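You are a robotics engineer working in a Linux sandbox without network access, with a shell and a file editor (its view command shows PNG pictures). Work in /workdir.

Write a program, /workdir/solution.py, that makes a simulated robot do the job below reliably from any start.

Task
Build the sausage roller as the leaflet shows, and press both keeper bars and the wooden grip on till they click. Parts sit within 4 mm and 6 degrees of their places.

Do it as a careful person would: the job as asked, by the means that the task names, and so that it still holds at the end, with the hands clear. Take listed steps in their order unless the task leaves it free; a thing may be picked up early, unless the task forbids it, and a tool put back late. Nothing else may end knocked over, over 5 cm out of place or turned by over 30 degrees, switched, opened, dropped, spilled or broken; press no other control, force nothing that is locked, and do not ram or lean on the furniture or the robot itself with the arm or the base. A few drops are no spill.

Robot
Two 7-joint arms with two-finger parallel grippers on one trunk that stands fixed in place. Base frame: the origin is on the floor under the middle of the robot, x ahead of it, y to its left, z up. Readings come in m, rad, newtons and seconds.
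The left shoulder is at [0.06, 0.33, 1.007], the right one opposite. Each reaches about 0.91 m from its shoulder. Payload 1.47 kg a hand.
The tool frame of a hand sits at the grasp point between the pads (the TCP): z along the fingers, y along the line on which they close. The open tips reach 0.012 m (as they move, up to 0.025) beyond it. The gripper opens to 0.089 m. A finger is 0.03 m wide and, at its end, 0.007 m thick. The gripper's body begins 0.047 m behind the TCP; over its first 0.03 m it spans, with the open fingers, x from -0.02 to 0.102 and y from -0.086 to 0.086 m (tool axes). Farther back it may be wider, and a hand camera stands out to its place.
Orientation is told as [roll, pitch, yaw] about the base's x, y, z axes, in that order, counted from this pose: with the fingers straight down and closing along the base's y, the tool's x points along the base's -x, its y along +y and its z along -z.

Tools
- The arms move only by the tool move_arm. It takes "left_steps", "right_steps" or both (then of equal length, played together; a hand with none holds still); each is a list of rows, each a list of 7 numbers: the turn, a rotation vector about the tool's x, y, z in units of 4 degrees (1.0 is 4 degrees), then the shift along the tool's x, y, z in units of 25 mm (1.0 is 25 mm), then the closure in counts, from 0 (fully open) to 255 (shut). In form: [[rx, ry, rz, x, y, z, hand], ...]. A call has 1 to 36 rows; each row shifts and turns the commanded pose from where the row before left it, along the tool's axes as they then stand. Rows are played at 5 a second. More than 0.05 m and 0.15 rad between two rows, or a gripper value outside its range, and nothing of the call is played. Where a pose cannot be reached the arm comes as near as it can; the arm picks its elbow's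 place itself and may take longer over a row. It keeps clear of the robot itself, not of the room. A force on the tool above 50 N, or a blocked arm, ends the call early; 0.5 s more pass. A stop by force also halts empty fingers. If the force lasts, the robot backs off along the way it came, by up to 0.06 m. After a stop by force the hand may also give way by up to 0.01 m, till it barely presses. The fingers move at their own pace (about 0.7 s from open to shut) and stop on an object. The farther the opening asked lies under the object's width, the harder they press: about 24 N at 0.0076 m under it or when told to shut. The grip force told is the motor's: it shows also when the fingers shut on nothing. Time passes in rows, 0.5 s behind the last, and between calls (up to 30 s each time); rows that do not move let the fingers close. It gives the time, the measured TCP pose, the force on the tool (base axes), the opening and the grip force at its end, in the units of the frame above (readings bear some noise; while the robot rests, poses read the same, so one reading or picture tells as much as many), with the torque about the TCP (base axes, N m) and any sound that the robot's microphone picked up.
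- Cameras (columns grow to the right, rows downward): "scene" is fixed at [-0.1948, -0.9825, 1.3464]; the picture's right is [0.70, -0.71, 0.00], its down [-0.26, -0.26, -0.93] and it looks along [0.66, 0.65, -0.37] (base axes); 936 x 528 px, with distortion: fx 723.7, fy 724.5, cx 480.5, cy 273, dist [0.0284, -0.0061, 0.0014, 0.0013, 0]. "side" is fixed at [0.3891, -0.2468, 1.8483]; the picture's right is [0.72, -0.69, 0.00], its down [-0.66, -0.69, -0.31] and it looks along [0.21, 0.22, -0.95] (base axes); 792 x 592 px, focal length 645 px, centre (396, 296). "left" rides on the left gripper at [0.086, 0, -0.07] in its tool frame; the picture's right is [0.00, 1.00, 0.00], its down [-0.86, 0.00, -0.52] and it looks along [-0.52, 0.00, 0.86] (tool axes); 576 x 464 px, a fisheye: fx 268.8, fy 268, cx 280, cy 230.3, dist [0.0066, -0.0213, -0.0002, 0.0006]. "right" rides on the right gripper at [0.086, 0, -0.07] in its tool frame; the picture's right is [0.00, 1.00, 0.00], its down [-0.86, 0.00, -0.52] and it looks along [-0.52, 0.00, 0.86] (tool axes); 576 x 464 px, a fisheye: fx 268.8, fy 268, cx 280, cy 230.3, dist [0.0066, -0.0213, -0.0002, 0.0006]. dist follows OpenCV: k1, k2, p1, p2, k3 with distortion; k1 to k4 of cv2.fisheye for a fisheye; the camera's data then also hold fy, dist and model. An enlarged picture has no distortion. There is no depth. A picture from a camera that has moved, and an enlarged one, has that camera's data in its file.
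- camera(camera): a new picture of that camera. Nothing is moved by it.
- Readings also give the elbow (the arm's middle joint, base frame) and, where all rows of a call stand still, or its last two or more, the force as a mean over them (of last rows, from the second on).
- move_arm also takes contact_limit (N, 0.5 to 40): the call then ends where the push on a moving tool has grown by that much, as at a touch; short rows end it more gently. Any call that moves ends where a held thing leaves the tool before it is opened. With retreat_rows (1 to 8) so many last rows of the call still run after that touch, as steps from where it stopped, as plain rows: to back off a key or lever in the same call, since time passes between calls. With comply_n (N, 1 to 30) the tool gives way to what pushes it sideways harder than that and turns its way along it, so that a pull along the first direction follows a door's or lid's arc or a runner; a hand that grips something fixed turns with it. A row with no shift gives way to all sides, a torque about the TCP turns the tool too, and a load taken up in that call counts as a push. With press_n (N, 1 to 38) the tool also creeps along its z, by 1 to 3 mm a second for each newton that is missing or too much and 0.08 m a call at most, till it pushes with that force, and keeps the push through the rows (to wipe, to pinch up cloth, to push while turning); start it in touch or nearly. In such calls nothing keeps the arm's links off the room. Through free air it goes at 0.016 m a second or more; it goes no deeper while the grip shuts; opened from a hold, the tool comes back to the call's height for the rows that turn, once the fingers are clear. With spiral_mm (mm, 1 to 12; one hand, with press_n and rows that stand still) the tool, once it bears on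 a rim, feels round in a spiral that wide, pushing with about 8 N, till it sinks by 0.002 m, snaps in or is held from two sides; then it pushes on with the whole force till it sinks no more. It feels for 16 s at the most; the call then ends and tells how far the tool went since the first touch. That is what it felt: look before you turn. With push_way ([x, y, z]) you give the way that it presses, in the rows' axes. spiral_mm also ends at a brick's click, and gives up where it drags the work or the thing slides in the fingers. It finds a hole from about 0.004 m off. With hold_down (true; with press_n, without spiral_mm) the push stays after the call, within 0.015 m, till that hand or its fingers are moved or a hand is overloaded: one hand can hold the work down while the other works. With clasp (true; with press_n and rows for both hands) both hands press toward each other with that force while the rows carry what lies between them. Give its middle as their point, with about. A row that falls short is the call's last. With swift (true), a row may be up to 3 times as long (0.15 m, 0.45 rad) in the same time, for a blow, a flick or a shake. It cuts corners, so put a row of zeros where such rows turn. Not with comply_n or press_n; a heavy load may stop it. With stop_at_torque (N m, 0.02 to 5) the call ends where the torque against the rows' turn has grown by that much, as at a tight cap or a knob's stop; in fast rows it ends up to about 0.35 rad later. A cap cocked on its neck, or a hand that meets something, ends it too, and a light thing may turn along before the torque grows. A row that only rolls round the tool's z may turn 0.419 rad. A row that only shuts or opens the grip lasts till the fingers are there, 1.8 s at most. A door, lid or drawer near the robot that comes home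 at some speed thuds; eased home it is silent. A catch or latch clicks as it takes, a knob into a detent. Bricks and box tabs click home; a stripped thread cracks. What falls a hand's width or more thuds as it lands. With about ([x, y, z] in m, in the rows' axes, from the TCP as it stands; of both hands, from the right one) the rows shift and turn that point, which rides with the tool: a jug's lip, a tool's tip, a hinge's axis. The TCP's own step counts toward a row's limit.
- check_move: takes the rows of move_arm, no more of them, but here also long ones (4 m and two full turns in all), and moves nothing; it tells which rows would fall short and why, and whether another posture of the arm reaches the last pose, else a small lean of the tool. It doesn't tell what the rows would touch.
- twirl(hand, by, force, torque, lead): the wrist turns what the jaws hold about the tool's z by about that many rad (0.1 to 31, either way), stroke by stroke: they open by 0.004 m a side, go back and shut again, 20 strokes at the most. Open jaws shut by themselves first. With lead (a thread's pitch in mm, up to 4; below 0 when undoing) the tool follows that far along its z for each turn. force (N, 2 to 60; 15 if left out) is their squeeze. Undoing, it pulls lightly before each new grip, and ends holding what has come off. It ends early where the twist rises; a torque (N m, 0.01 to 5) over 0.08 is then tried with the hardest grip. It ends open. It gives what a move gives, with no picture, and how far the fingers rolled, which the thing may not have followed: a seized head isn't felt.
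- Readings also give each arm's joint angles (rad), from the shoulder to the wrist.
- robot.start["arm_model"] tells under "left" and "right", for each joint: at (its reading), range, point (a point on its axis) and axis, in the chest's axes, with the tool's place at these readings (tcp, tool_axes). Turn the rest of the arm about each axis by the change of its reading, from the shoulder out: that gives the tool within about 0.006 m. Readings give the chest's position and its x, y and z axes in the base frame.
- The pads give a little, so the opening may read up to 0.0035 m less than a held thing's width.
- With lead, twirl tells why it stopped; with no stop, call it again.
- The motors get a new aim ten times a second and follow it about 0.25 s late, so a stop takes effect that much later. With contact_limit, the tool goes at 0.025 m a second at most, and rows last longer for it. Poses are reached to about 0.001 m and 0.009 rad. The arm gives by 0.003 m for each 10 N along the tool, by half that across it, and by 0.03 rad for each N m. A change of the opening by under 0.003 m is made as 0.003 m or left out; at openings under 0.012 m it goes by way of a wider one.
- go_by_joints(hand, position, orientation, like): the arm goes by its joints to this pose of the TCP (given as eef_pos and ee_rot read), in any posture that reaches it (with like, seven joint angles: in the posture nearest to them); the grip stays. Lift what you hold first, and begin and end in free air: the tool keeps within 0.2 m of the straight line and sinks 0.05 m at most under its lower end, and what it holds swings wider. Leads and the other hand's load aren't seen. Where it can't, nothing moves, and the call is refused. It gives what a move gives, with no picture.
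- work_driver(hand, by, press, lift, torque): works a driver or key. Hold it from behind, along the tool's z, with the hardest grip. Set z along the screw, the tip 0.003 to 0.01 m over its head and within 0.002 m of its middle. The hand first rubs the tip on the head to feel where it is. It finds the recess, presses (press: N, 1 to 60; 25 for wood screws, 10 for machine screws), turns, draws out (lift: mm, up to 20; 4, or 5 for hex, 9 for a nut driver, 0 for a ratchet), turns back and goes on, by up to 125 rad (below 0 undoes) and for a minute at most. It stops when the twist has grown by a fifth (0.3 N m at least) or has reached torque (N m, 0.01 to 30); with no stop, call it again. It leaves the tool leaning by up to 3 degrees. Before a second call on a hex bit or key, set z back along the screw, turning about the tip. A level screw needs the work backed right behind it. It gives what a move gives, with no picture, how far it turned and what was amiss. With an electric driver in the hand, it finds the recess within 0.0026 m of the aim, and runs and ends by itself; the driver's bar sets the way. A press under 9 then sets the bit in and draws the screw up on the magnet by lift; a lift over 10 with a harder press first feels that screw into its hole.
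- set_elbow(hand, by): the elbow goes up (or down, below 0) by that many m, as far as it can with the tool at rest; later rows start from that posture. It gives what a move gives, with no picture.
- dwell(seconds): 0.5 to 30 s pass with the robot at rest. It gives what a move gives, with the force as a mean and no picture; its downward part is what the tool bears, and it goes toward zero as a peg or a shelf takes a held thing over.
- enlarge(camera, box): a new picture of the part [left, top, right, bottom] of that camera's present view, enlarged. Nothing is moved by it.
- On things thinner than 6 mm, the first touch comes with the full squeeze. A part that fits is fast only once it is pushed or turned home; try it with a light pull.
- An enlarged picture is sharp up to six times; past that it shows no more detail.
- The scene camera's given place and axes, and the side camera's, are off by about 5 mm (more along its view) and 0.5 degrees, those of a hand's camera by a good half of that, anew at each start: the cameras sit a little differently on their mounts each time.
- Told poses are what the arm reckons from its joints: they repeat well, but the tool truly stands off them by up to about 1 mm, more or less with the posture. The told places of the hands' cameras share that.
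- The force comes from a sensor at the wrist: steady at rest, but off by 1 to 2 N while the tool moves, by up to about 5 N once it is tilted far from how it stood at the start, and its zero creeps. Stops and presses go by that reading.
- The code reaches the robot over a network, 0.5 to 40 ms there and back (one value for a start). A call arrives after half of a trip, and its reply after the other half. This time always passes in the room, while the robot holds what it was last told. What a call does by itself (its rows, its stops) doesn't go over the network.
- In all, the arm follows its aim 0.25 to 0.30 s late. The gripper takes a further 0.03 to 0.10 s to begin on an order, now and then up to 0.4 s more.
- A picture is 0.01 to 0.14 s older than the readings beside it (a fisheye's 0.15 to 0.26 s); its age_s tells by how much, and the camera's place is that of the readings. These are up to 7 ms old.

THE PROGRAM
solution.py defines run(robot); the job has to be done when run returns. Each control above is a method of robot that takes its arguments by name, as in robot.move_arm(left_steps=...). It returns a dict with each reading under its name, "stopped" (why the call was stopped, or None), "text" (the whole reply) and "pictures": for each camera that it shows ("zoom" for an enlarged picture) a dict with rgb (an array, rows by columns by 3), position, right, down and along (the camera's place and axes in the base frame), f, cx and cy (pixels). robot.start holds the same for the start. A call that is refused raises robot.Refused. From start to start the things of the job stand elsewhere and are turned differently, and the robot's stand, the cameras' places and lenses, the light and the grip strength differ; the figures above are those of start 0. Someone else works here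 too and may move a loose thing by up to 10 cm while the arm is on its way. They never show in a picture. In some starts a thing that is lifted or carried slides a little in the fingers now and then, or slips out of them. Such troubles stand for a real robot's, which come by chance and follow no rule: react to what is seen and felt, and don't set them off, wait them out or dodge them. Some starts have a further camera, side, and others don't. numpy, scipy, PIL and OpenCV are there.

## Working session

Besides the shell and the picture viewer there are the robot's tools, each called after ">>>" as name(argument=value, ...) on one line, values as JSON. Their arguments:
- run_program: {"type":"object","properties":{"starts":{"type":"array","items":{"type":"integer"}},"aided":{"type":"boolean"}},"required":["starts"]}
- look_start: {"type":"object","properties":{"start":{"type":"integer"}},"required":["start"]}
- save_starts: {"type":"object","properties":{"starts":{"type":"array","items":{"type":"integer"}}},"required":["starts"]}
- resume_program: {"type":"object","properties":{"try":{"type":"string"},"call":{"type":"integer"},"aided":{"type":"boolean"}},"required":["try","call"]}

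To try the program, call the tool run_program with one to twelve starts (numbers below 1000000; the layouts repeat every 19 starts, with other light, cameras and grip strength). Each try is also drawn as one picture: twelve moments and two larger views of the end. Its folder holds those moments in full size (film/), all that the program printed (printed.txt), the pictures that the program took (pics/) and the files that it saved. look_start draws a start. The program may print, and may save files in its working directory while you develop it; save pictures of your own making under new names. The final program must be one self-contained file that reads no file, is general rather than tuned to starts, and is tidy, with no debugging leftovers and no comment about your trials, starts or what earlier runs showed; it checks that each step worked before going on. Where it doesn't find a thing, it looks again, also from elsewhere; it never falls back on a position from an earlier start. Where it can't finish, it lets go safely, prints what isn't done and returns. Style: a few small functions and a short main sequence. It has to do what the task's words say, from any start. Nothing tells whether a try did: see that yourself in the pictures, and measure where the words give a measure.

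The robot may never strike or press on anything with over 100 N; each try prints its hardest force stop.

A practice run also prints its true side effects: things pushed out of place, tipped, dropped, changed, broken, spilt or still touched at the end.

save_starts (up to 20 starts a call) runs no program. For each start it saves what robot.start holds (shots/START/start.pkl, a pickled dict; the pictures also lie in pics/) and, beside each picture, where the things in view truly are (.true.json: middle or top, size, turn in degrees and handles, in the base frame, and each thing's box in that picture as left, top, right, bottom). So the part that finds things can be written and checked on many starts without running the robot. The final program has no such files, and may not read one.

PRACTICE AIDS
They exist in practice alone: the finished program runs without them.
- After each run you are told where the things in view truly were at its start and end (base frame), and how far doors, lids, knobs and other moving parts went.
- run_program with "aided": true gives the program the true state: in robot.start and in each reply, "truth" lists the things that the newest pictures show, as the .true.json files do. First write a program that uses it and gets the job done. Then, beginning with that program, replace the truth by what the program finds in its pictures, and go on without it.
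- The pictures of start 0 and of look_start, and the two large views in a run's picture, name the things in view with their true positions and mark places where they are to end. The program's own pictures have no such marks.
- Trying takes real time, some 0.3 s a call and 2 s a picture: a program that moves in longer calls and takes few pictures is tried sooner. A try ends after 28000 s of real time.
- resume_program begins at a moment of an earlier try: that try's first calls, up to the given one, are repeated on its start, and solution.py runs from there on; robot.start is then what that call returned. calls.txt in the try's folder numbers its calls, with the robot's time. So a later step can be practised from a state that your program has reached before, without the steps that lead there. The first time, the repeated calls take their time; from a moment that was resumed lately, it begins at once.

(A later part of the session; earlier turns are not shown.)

>>> run_program(starts=[0,1,9,10,15,16], aided=true)

```text
start 0: the program ran to its end; ended at 54 s after 24 calls; force stops 0; side effects: none; picture: runs/008_start0/film.png
truly, at the start (base frame, m): sausage roller frame middle [0.663, 0.014, 0.767], turned -101.0 degrees; notched side rail middle [0.64, 0.432, 0.764], turned 0.0 degrees; notched side rail middle [0.64, 0.387, 0.764], turned 0.0 degrees; steel roller middle [0.559, -0.356, 0.755], turned -82.0 degrees; steel roller middle [0.611, -0.349, 0.755], turned -82.0 degrees; steel roller middle [0.662, -0.341, 0.755], turned -82.0 degrees; steel roller middle [0.714, -0.334, 0.755], turned -82.0 degrees; steel roller middle [0.852, -0.415, 0.751], turned 78.0 degrees; black keeper bar middle [0.64, 0.342, 0.751], turned -90.0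 degrees; black keeper bar middle [0.641, 0.297, 0.751], turned -90.0 degrees; wooden roller grip middle [0.618, 0.235, 0.758], turned 168.0 degrees; roller rail tray middle [0.64, 0.339, 0.751], turned -90.0 degrees; roller tray middle [0.662, -0.341, 0.747], turned -82.0 degrees
truly, at the end (base frame, m): sausage roller frame middle [0.663, 0.014, 0.767], turned -101.0 degrees; notched side rail middle [0.64, 0.432, 0.764], turned 0.0 degrees; notched side rail middle [0.64, 0.387, 0.764], turned 0.0 degrees; steel roller middle [0.559, -0.356, 0.755], turned -82.0 degrees; steel roller middle [0.611, -0.349, 0.755], turned -82.0 degrees; steel roller middle [0.662, -0.341, 0.755], turned -82.0 degrees; steel roller middle [0.714, -0.334, 0.755], turned -82.0 degrees; steel roller middle [0.852, -0.415, 0.751], turned 78.0 degrees; black keeper bar middle [0.64, 0.342, 0.751], turned -90.0 degrees; black keeper bar middle [0.641, 0.297, 0.751], turned -90.0 degrees; wooden roller grip middle [0.618, 0.235, 0.758], turned 168.0 degrees; roller rail tray middle [0.64, 0.339, 0.751], turned -90.0 degrees; roller tray middle [0.662, -0.341, 0.747], turned -82.0 degrees
None
None
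None
None
None [-0.5 -0.3  0.4  0.4  0.   0.2] 75.28665428019018
None [-0.1  0.6  0.2  0.3 -0.1 -0.2] -94.07966996048117
None
None
None
None [ 0.2  0.  -0.5  0.2  0.1 -0.1] -84.6258663408226
None [-0.  -0.1 -0.1 -0.1  0.1  0.1] 85.19882413595342
None

start 1: the program ran to its end; ended at 53 s after 24 calls; force stops 0; side effects: none; picture: runs/008_start1/film.png
truly, at the start (base frame, m): sausage roller frame middle [0.651, 0.014, 0.767], turned 3.0 degrees; notched side rail middle [0.677, 0.405, 0.764], turned 1.0 degrees; notched side rail middle [0.678, 0.36, 0.764], turned 1.0 degrees; steel roller middle [0.556, -0.29, 0.755], turned -94.0 degrees; steel roller middle [0.608, -0.285, 0.755], turned -94.0 degrees; steel roller middle [0.66, -0.288, 0.755], turned -94.0 degrees; steel roller middle [0.712, -0.292, 0.755], turned -94.0 degrees; steel roller middle [0.882, -0.391, 0.751], turned 78.0 degrees; black keeper bar middle [0.678, 0.315, 0.751], turned -89.0 degrees; black keeper bar middle [0.679, 0.27, 0.751], turned -89.0 degrees; wooden roller grip middle [0.642, 0.207, 0.758], turned -13.0 degrees; roller rail tray middle [0.678, 0.312, 0.751], turned -89.0 degrees
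truly, at the end (base frame, m): sausage roller frame middle [0.651, 0.014, 0.767], turned 3.0 degrees; notched side rail middle [0.677, 0.405, 0.764], turned 1.0 degrees; notched side rail middle [0.678, 0.36, 0.764], turned 1.0 degrees; steel roller middle [0.556, -0.29, 0.755], turned -94.0 degrees; steel roller middle [0.608, -0.285, 0.755], turned -94.0 degrees; steel roller middle [0.66, -0.288, 0.755], turned -94.0 degrees; steel roller middle [0.712, -0.292, 0.755], turned -94.0 degrees; steel roller middle [0.882, -0.391, 0.751], turned 78.0 degrees; black keeper bar middle [0.678, 0.315, 0.751], turned -89.0 degrees; black keeper bar middle [0.679, 0.27, 0.751], turned -89.0 degrees; wooden roller grip middle [0.642, 0.207, 0.758], turned -13.0 degrees; roller rail tray middle [0.678, 0.312, 0.751], turned -89.0 degrees; roller tray middle [0.66, -0.288, 0.747], turned -94.0 degrees
None
None
None
None
None [ 0.4  0.  -0.4  0.2  0.2 -0. ] 75.00017538262476
None [-0.2  0.6 -0.4  0.3 -0.2  0.1] -94.48074041707275
None
None
None
None [ 0.3 -0.3 -0.3 -0.3 -0.2 -0.2] -88.29279622965986
None [-0.2  0.6 -0.3 -0.3  0.1 -0.1] 81.0162322314984
None

start 9: the program ran to its end; ended at 54 s after 24 calls; force stops 0; side effects: none; picture: runs/008_start9/film.png
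truly, at the start (base frame, m): sausage roller frame middle [0.669, -0.015, 0.767], turned -87.0 degrees; notched side rail middle [0.664, 0.4, 0.764], turned 2.0 degrees; notched side rail middle [0.666, 0.355, 0.764], turned 2.0 degrees; steel roller middle [0.572, -0.323, 0.755], turned -88.0 degrees; steel roller middle [0.624, -0.321, 0.755], turned -88.0 degrees; steel roller middle [0.676, -0.32, 0.755], turned -88.0 degrees; steel roller middle [0.728, -0.318, 0.755], turned -88.0 degrees; steel roller middle [0.778, -0.289, 0.756], turned 91.0 degrees; black keeper bar middle [0.668, 0.31, 0.751], turned -88.0 degrees; black keeper bar middle [0.67, 0.265, 0.751], turned -88.0 degrees; wooden roller grip middle [0.724, 0.204, 0.758], turned -174.0 degrees; roller rail tray middle [0.668, 0.307, 0.751], turned -88.0 degrees; roller tray middle [0.676, -0.32, 0.747], turned -88.0 degrees
truly, at the end (base frame, m): sausage roller frame middle [0.669, -0.015, 0.767], turned -87.0 degrees; notched side rail middle [0.664, 0.4, 0.764], turned 2.0 degrees; notched side rail middle [0.666, 0.355, 0.764], turned 2.0 degrees; steel roller middle [0.572, -0.323, 0.755], turned -88.0 degrees; steel roller middle [0.624, -0.321, 0.755], turned -88.0 degrees; steel roller middle [0.676, -0.32, 0.755], turned -88.0 degrees; steel roller middle [0.728, -0.318, 0.755], turned -88.0 degrees; steel roller middle [0.778, -0.289, 0.756], turned 91.0 degrees; black keeper bar middle [0.668, 0.31, 0.751], turned -88.0 degrees; black keeper bar middle [0.67, 0.265, 0.751], turned -88.0 degrees; wooden roller grip middle [0.724, 0.204, 0.758], turned -174.0 degrees; roller tray middle [0.676, -0.32, 0.747], turned -88.0 degrees; roller rail tray middle [0.668, 0.307, 0.751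], turned -88.0 degrees
None
None
None
None
None [-0.7  0.5  0.2 -0.3  0.1  0.1] 76.4898656499649
None [ 0.1 -0.5 -0.4  0.1  0.1  0.3] -93.6213037243765
None
None
None
None [ 0.1 -0.1 -1.2  0.3  0.2  0.1] -76.77634454753031
None [ 0.2  0.5 -0.7 -0.  -0.2 -0.1] 93.27752904729802
None

start 10: the program ran to its end; ended at 53 s after 24 calls; force stops 0; side effects: none; picture: runs/008_start10/film.png
truly, at the start (base frame, m): sausage roller frame middle [0.685, -0.057, 0.767], turned 172.0 degrees; notched side rail middle [0.688, 0.367, 0.764], turned 3.0 degrees; notched side rail middle [0.69, 0.322, 0.764], turned 3.0 degrees; steel roller middle [0.621, -0.357, 0.755], turned -88.0 degrees; steel roller middle [0.673, -0.355, 0.755], turned -88.0 degrees; steel roller middle [0.725, -0.354, 0.755], turned -88.0 degrees; steel roller middle [0.777, -0.352, 0.755], turned -88.0 degrees; steel roller middle [0.829, -0.35, 0.755], turned -88.0 degrees; black keeper bar middle [0.692, 0.277, 0.751], turned -87.0 degrees; black keeper bar middle [0.694, 0.232, 0.751], turned -87.0 degrees; wooden roller grip middle [0.696, 0.184, 0.777], turned -87.0 degrees; roller rail tray middle [0.692, 0.274, 0.751], turned -87.0 degrees
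truly, at the end (base frame, m): sausage roller frame middle [0.685, -0.057, 0.767], turned 172.0 degrees; notched side rail middle [0.688, 0.367, 0.764], turned 3.0 degrees; notched side rail middle [0.69, 0.322, 0.764], turned 3.0 degrees; steel roller middle [0.621, -0.357, 0.755], turned -88.0 degrees; steel roller middle [0.673, -0.355, 0.755], turned -88.0 degrees; steel roller middle [0.725, -0.354, 0.755], turned -88.0 degrees; steel roller middle [0.777, -0.352, 0.755], turned -88.0 degrees; steel roller middle [0.829, -0.35, 0.755], turned -88.0 degrees; black keeper bar middle [0.692, 0.277, 0.751], turned -87.0 degrees; black keeper bar middle [0.694, 0.232, 0.751], turned -87.0 degrees; wooden roller grip middle [0.696, 0.184, 0.777], turned -87.0 degrees; roller tray middle [0.725, -0.354, 0.747], turned -88.0 degrees; roller rail tray middle [0.692, 0.274, 0.751], turned -87.0 degrees
None
None
None
None
None [ 0.4  0.6  0.2 -0.3  0.1 -0. ] 84.79775367936183
None [-0.  -0.4  0.4 -0.3  0.  -0.2] -84.912345238388
None
None
None
None [ 0.7  0.4 -0.8  0.1  0.1  0.1] -92.81916281119337
None [-0.3 -0.4 -0.8  0.  -0.1  0.1] 76.08879519337333
None

start 15: the program ran to its end; ended at 53 s after 24 calls; force stops 0; side effects: none; picture: runs/008_start15/film.png
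truly, at the start (base frame, m): sausage roller frame middle [0.655, -0.025, 0.767], turned -89.0 degrees; notched side rail middle [0.645, 0.393, 0.764], turned 7.0 degrees; notched side rail middle [0.65, 0.348, 0.764], turned 7.0 degrees; steel roller middle [0.558, -0.349, 0.755], turned -84.0 degrees; steel roller middle [0.609, -0.343, 0.755], turned -84.0 degrees; steel roller middle [0.661, -0.337, 0.755], turned -84.0 degrees; steel roller middle [0.713, -0.331, 0.755], turned -84.0 degrees; steel roller middle [0.904, -0.36, 0.751], turned -90.0 degrees; black keeper bar middle [0.656, 0.303, 0.751], turned -83.0 degrees; black keeper bar middle [0.661, 0.259, 0.751], turned -83.0 degrees; wooden roller grip middle [0.592, 0.212, 0.757], turned 122.0 degrees; roller rail tray middle [0.656, 0.3, 0.751], turned -83.0 degrees; roller tray middle [0.661, -0.337, 0.747], turned -84.0 degrees
truly, at the end (base frame, m): sausage roller frame middle [0.655, -0.025, 0.767], turned -89.0 degrees; notched side rail middle [0.645, 0.393, 0.764], turned 7.0 degrees; notched side rail middle [0.65, 0.348, 0.764], turned 7.0 degrees; steel roller middle [0.558, -0.349, 0.755], turned -84.0 degrees; steel roller middle [0.609, -0.343, 0.755], turned -84.0 degrees; steel roller middle [0.661, -0.337, 0.755], turned -84.0 degrees; steel roller middle [0.713, -0.331, 0.755], turned -84.0 degrees; steel roller middle [0.904, -0.36, 0.751], turned -90.0 degrees; black keeper bar middle [0.656, 0.303, 0.751], turned -83.0 degrees; black keeper bar middle [0.661, 0.259, 0.751], turned -83.0 degrees; wooden roller grip middle [0.592, 0.212, 0.757], turned 122.0 degrees; roller tray middle [0.661, -0.337, 0.747], turned -84.0 degrees; roller rail tray middle [0.656, 0.3, 0.751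], turned -83.0 degrees
None
None
None
None
None [-0.2  0.  -0.1  0.1  0.3  0.4] 84.2820916637441
None [-0.  -0.4  0.1  0.2  0.1 -0.4] -85.02693679741417
None
None
None
None [ 0.2 -0.5  0.   0.1  0.3 -0.3] -76.31797831142566
None [-0.1  0.   0.2  0.2  0.2  0.3] 93.27752904729802
None

start 16: the program ran to its end; ended at 52 s after 24 calls; force stops 0; side effects: none; picture: runs/008_start16/film.png
truly, at the start (base frame, m): sausage roller frame middle [0.663, -0.089, 0.767], turned -76.0 degrees; notched side rail middle [0.67, 0.326, 0.764], turned -4.0 degrees; notched side rail middle [0.667, 0.281, 0.764], turned -4.0 degrees; steel roller middle [0.561, -0.432, 0.755], turned -87.0 degrees; steel roller middle [0.613, -0.429, 0.755], turned -87.0 degrees; steel roller middle [0.664, -0.427, 0.755], turned -87.0 degrees; steel roller middle [0.716, -0.424, 0.755], turned -87.0 degrees; steel roller middle [0.768, -0.421, 0.755], turned -87.0 degrees; black keeper bar middle [0.664, 0.236, 0.751], turned -94.0 degrees; black keeper bar middle [0.661, 0.192, 0.751], turned -94.0 degrees; wooden roller grip middle [0.622, 0.151, 0.757], turned 83.0 degrees; roller tray middle [0.665, -0.427, 0.747], turned -87.0 degrees; roller rail tray middle [0.664, 0.233, 0.751], turned -94.0 degrees
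truly, at the end (base frame, m): sausage roller frame middle [0.663, -0.089, 0.767], turned -76.0 degrees; notched side rail middle [0.67, 0.326, 0.764], turned -4.0 degrees; notched side rail middle [0.667, 0.281, 0.764], turned -4.0 degrees; steel roller middle [0.561, -0.432, 0.755], turned -87.0 degrees; steel roller middle [0.613, -0.429, 0.755], turned -87.0 degrees; steel roller middle [0.664, -0.427, 0.755], turned -87.0 degrees; steel roller middle [0.716, -0.424, 0.755], turned -87.0 degrees; steel roller middle [0.768, -0.421, 0.755], turned -87.0 degrees; black keeper bar middle [0.664, 0.236, 0.751], turned -94.0 degrees; black keeper bar middle [0.661, 0.192, 0.751], turned -94.0 degrees; wooden roller grip middle [0.622, 0.151, 0.757], turned 83.0 degrees; roller tray middle [0.665, -0.427, 0.747], turned -87.0 degrees; roller rail tray middle [0.664, 0.233, 0.751], turned -94.0 degrees
None
None
None
None
None [0.8 0.2 0.1 0.  0.  0. ] 87.08958485988514
None [-0.7 -0.   0.4 -0.   0.1  0. ] -83.0215845144563
None
None
None
None [-0.2 -0.5 -0.5  0.2  0.1 -0. ] -72.19268218648372
None [-0.9 -0.5 -0.2  0.1  0.1 -0. ] 96.77257159759604
None
```

```bash
cd /workdir; ls runs; cat runs/008*/printed.txt
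```

```text
002_start5
003_start5
004_start5
005_start5
006_start5
007_start5
008_start0
008_start1
008_start10
008_start15
008_start16
008_start9
None
None
None
None
None [-0.5 -0.3  0.4  0.4  0.   0.2] 75.28665428019018
None [-0.1  0.6  0.2  0.3 -0.1 -0.2] -94.07966996048117
None
None
None
None [ 0.2  0.  -0.5  0.2  0.1 -0.1] -84.6258663408226
None [-0.  -0.1 -0.1 -0.1  0.1  0.1] 85.19882413595342
None
None
None
None
None
None [ 0.4  0.  -0.4  0.2  0.2 -0. ] 75.00017538262476
None [-0.2  0.6 -0.4  0.3 -0.2  0.1] -94.48074041707275
None
None
None
None [ 0.3 -0.3 -0.3 -0.3 -0.2 -0.2] -88.29279622965986
None [-0.2  0.6 -0.3 -0.3  0.1 -0.1] 81.0162322314984
None
None
None
None
None
None [ 0.4  0.6  0.2 -0.3  0.1 -0. ] 84.79775367936183
None [-0.  -0.4  0.4 -0.3  0.  -0.2] -84.912345238388
None
None
None
None [ 0.7  0.4 -0.8  0.1  0.1  0.1] -92.81916281119337
None [-0.3 -0.4 -0.8  0.  -0.1  0.1] 76.08879519337333
None
None
None
None
None
None [-0.2  0.  -0.1  0.1  0.3  0.4] 84.2820916637441
None [-0.  -0.4  0.1  0.2  0.1 -0.4] -85.02693679741417
None
None
None
None [ 0.2 -0.5  0.   0.1  0.3 -0.3] -76.31797831142566
None [-0.1  0.   0.2  0.2  0.2  0.3] 93.27752904729802
None
None
None
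None
None
None [0.8 0.2 0.1 0.  0.  0. ] 87.08958485988514
None [-0.7 -0.   0.4 -0.   0.1  0. ] -83.0215845144563
None
None
None
None [-0.2 -0.5 -0.5  0.2  0.1 -0. ] -72.19268218648372
None [-0.9 -0.5 -0.2  0.1  0.1 -0. ] 96.77257159759604
None
None
None
None
None
None [-0.7  0.5  0.2 -0.3  0.1  0.1] 76.4898656499649
None [ 0.1 -0.5 -0.4  0.1  0.1  0.3] -93.6213037243765
None
None
None
None [ 0.1 -0.1 -1.2  0.3  0.2  0.1] -76.77634454753031
None [ 0.2  0.5 -0.7 -0.  -0.2 -0.1] 93.27752904729802
None
```

```bash
cd /workdir && ls && cat eng.py arm.py
```

```text
__pycache__
arm.py
eng.py
g_frame.py
g_parts.py
geo.py
mont.py
pics
runs
shots
solution.py
start0
tmp
x1.py
x2.py
xlib.py
import cv2
import numpy as np
from scipy.spatial.transform import Rotation

X, Y, Z = np.eye(3)


def turn(vector):
    """Rotation matrix of a rotation vector in degrees."""
    return Rotation.from_rotvec(vector, degrees=True).as_matrix()


def pose(at=(0, 0, 0), axes=np.eye(3)):
    T = np.eye(4)
    T[:3, :3], T[:3, 3] = axes, at
    return T


def twist(step):
    """Pose of six numbers: a shift and a rotation vector."""
    return pose(step[:3], turn(step[3:]))


def untwist(T):
    return np.r_[T[:3, 3], Rotation.from_matrix(T[:3, :3]).as_rotvec(degrees=True)]


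def carry(T, points):
    return np.asarray(points, float) @ T[:3, :3].T + T[:3, 3]


inv, norm = np.linalg.inv, np.linalg.norm


class Shape:
    """A rigid thing: the edges that a picture shows of it and the solids that hide things."""

    def __init__(self):
        self.edges, self.cones, self.solids = [], [], []

    def line(self, a, b, count=None):
        a, b = np.array(a, float), np.array(b, float)
        count = count or int(np.clip(norm(b - a) / 2, 4, 30))
        along = np.linspace(0, 1, 2 * count + 1)[1::2, None]
        self.edges.append(np.c_[a + along * (b - a), np.tile((b - a) / norm(b - a), (count, 1))])

    def ring(self, centre, axis, radius, count=16):
        u, v = np.roll(axis, 1), np.roll(axis, 2)
        angle = np.linspace(0, 2 * np.pi, count, endpoint=False)[:, None]
        self.edges.append(np.c_[centre + radius * (np.cos(angle) * u + np.sin(angle) * v),
                                np.cos(angle) * v - np.sin(angle) * u])

    def solid(self, low, high, axis=None):
        low, high = np.array(low, float), np.array(high, float)
        self.solids.append(((low + high) / 2, abs(high - low) / 2, axis))

    def lathe(self, origin, axis, profile, count=4):
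        """A turned body; profile lists (place along the axis, radius)."""
        for (s0, r0), (s1, r1) in zip(profile, profile[1:]):
            for k in np.linspace(0, 1, 2 * count + 1)[1::2]:
                self.cones.append([*(origin + (s0 + k * (s1 - s0)) * axis), *axis, r0 + k * (r1 - r0),
                                   (r1 - r0) / (s1 - s0)])
            across = min(r0, r1) * (1 - abs(axis))
            self.solid(origin + s0 * axis - across, origin + s1 * axis + across, axis)

    def outline(self, eye):
        """Edge points and their directions, with the silhouettes of round parts as seen from eye."""
        rows = list(self.edges)
        if self.cones:
            cones = np.array(self.cones)
            centre, axis, radius, slope = cones[:, :3], cones[:, 3:6], cones[:, 6:7], cones[:, 7:]
            height = ((eye - centre) * axis).sum(1, keepdims=True)
            out = eye - centre - height * axis
            far = norm(out, axis=1, keepdims=True)
            cos = np.clip((radius + slope * height) / far, -1, 1)
            for side in (-1, 1):
                ray = (cos * out + side * np.sqrt(1 - cos ** 2) * np.cross(axis, out)) / far
                rows.append(np.c_[centre + radius * ray, axis + slope * ray])
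        rows = np.vstack(rows)
        return rows[:, :3], rows[:, 3:]

    def hides(self, eye, points, margin=-0.15):
        """Which of the points (own axes) lie behind one of the solids."""
        hidden = np.zeros(len(points), bool)
        ray = eye - points + 1e-9
        for centre, half, axis in self.solids:
            start, half = points - centre, half + margin
            ends = np.sort([(-half - start) / ray, (half - start) / ray], axis=0)
            enter, leave = ends[0].max(1), ends[1].min(1)
            if axis is not None:
                p, d = start * (1 - abs(axis)), ray * (1 - abs(axis))
                a, b = (d * d).sum(1), (p * d).sum(1)
                root = np.sqrt(np.maximum(b * b - a * ((p * p).sum(1) - (half * (1 - abs(axis))).max() ** 2), 0))
                enter, leave = np.maximum(enter, (-b - root) / a), np.minimum(leave, (-b + root) / a)
            hidden |= np.maximum(enter, 0) < np.minimum(leave, 1)
        return hidden


class View:
    """A picture and its camera."""

    def __init__(self, picture, mount=np.eye(4)):
        self.data = picture
        axes = np.array([picture["right"], picture["down"], picture["along"]]).T
        self.told = pose(1000 * np.array(picture["position"]), Rotation.from_matrix(axes).as_matrix())
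        self.T = self.told @ mount
        self.image = cv2.GaussianBlur(np.log(picture["rgb"].astype(np.float32) + 20), (0, 0), 0.8)

    def pixels(self, points):
        x, y, z = np.moveaxis(carry(inv(self.T), points), -1, 0)
        c = self.data
        if c.get("model") == "fisheye":
            off = np.hypot(x, y) + 1e-9
            angle = np.arctan2(off, z)
            scale = angle * np.polyval([*c["dist"][::-1], 1], np.minimum(angle, 1.3) ** 2) / off
        else:
            scale = 1 / np.maximum(z, 1e-3)
        return np.stack([c["cx"] + c["f"] * scale * x, c["cy"] + c.get("fy", c["f"]) * scale * y], -1)

    def inside(self, uv):
        height, width = self.image.shape[:2]
        ok = (uv.min(-1) > 3) & (uv[..., 0] < width - 4) & (uv[..., 1] < height - 4)
        if self.data.get("model") == "fisheye":
            ok &= norm(uv - [self.data["cx"], self.data["cy"]], axis=-1) < 1.03 * self.data["f"]
        return ok

    def sample(self, uv):
        uv = uv.astype(np.float32)
        return cv2.remap(self.image, uv[..., 0], uv[..., 1], cv2.INTER_LINEAR, borderMode=cv2.BORDER_REPLICATE)


def visible_edges(view, shape, T, others):
    """Indices, own points, pixels, picture normals and pixels per mm of the edge points in sight."""
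    eye = view.T[:3, 3]
    own_eye = carry(inv(T), eye)
    points, ways = shape.outline(own_eye)
    world = carry(T, points)
    uv = view.pixels(world)
    along = view.pixels(carry(T, points + 0.1 * ways)) - uv
    scale = norm(view.pixels(world + 0.1 * view.T[:3, 0]) - uv, axis=1) * 10
    ok = view.inside(uv) & (norm(along, axis=1) * 10 > 0.25 * scale)
    ok[ok] = ~shape.hides(own_eye, points[ok])
    for other, at in others:
        ok[ok] = ~other.hides(carry(inv(at), eye), carry(inv(at), world[ok]), 0.5)
    normal = along[ok, ::-1] * [1, -1] / norm(along[ok], axis=1, keepdims=True)
    return np.flatnonzero(ok), points[ok], uv[ok], normal, scale[ok]


def edge_offsets(view, uv, normal, reach):
    """For each point the way to the likeliest edge along its normal, within reach pixels, and its contrast."""
    steps = np.linspace(-1, 1, 25)
    across = uv[:, None] + (reach[:, None] * steps)[..., None] * normal[:, None]
    side = (normal[:, ::-1] * [1, -1])[:, None]
    gap = np.maximum(reach / 12, 0.75)[:, None, None] * normal[:, None]
    slope = sum(view.sample(across + k * side + gap) - view.sample(across + k * side - gap) for k in (-2, 0, 2))
    strength = norm(slope, axis=2) / 3
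    peak = (strength[:, 1:-1] >= strength[:, :-2]) & (strength[:, 1:-1] > strength[:, 2:])
    best = (peak * strength[:, 1:-1] * np.exp(-2 * steps[1:-1] ** 2)).argmax(1) + 1
    before, top, after = (strength[np.arange(len(uv)), best + k] for k in (-1, 0, 1))
    fine = np.clip(0.5 * (before - after) / np.minimum(before - 2 * top + after, -1e-6), -0.5, 0.5)
    return (steps[best] + fine / 12) * reach, top * peak.any(1)
DOWN = np.diag([-1.0, 1.0, -1.0])
SIDES = {"left": 1, "right": -1}
LONGEST = 640


def pointing(roll, pitch, yaw):
    """Tool axes of an orientation as the robot tells it, in degrees."""
    return Rotation.from_euler("xyz", [roll, pitch, yaw], degrees=True).as_matrix() @ DOWN


def angles_of(T):
    return Rotation.from_matrix(T[:3, :3] @ DOWN).as_euler("xyz", degrees=True)


def wrap(angle):
    return (angle + 180) % 360 - 180


def bearing(vector):
    return np.degrees(np.arctan2(vector[1], vector[0]))


def raised(T, height):
    return pose(height * Z) @ T


CAMERA = pose([86, 0, -70], np.array([[0, 1, 0], [-0.8559, 0, -0.5171], [-0.5171, 0, 0.8559]]).T)


class Arm:
    def __init__(self, robot, side):
        self.robot, self.side = robot, side
        model = robot.start["arm_model"][side]
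        self.shoulder = 1000 * (np.array(robot.start["chest position"]) + model["point"][0])
        self.twist_sign = np.sign(model["axis"][6][2])
        self.closure, self.mount = 0, np.eye(4)
        self.note(robot.start)

    def note(self, reply):
        read = lambda name: np.array(reply[f"{self.side}_{name}"])
        self.T = pose(1000 * read("eef_pos"), pointing(*np.degrees(read("ee_rot"))))
        self.width, self.force, self.torque = 1000 * read("grip_width"), read("force"), read("ft_torque")
        self.twist = self.twist_sign * np.degrees(read("joint angles")[6])
        self.reply = reply

    def stretch(self, T):
        """How far the wrist has to stand from the shoulder for this tool pose."""
        way = self.shoulder - carry(T, [0, 0, -247])
        along = way @ T[:3, 2]
        return np.hypot(along, norm(way - along * T[:3, 2]) - 76)

    def twist_for(self, T):
        """The last joint's angle for this tool pose; 0 has the camera on the far side."""
        return wrap(angles_of(T)[2] - bearing(T[:3, 3] - self.shoulder) - 180)

    def play(self, poses, rest=0, **options):
        """Run through the poses; gives the reason if the arm stopped early."""
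        poses = [self.T, *poses]
        steps = [untwist(inv(a) @ b) for a, b in zip(poses, poses[1:])] + rest * [np.zeros(6)]
        rows = [[*(step[3:] / 4).tolist(), *(step[:3] / 25).tolist(), self.closure] for step in steps]
        for first in range(0, len(rows), 36):
            self.note(self.robot.move_arm(**{f"{self.side}_steps": rows[first:first + 36]}, **options))
            if self.reply["stopped"]:
                return self.reply["stopped"]

    def move(self, *targets, step=35, **options):
        """Go through the targets in straight lines, drawn in where the arm is too short."""
        poses, here, twist = [], self.T, self.twist
        for target in targets:
            a, b = angles_of(here), angles_of(target)
            swing = bearing(target[:3, 3] - self.shoulder) - bearing(here[:3, 3] - self.shoulder)
            about = self.twist_for(target) - twist + swing
            change = np.r_[b[:2] - a[:2], about + wrap(b[2] - a[2] - about)]
            way = target[:3, 3] - here[:3, 3]
            count = int(max(norm(way) / step, abs(change).sum() / 7.5)) + 1
            for k in np.arange(1, count + 1) / count:
                T = pose(here[:3, 3] + k * way, pointing(*(a + k * change)))
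                while k < 1 and self.stretch(T) > LONGEST + 3:
                    T[:2, 3] += 0.002 * (self.shoulder - T[:3, 3])[:2]
                poses.append(T)
            here, twist = target, self.twist_for(target)
        return self.play(poses, **options)

    def look(self, around=None, size=None):
        """A picture of the hand's camera: whole, or enlarged to size mm round a point."""
        if around is None:
            return View(self.robot.camera(camera=self.side)["pictures"][self.side], self.mount)
        lens = View(self.robot.start["pictures"][self.side])
        lens.T = self.T @ CAMERA @ self.mount
        half = lens.data["f"] * np.arctan(size / 2 / norm(around - lens.T[:3, 3]))
        limit = np.array(lens.image.shape[1::-1])
        middle = np.clip(lens.pixels(around), half, limit - half)
        box = np.clip([middle - half, middle + half], 0, limit).ravel().tolist()
        return View(self.robot.enlarge(camera=self.side, box=box)["pictures"]["zoom"], self.mount)


def camera_over(spot, height, yaw, pitch):
    """The tool pose that puts the hand's camera at this height over a spot."""
    axes = pointing(0, pitch, yaw)
    return pose(np.r_[spot, height] - axes @ CAMERA[:3, 3], axes)
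```

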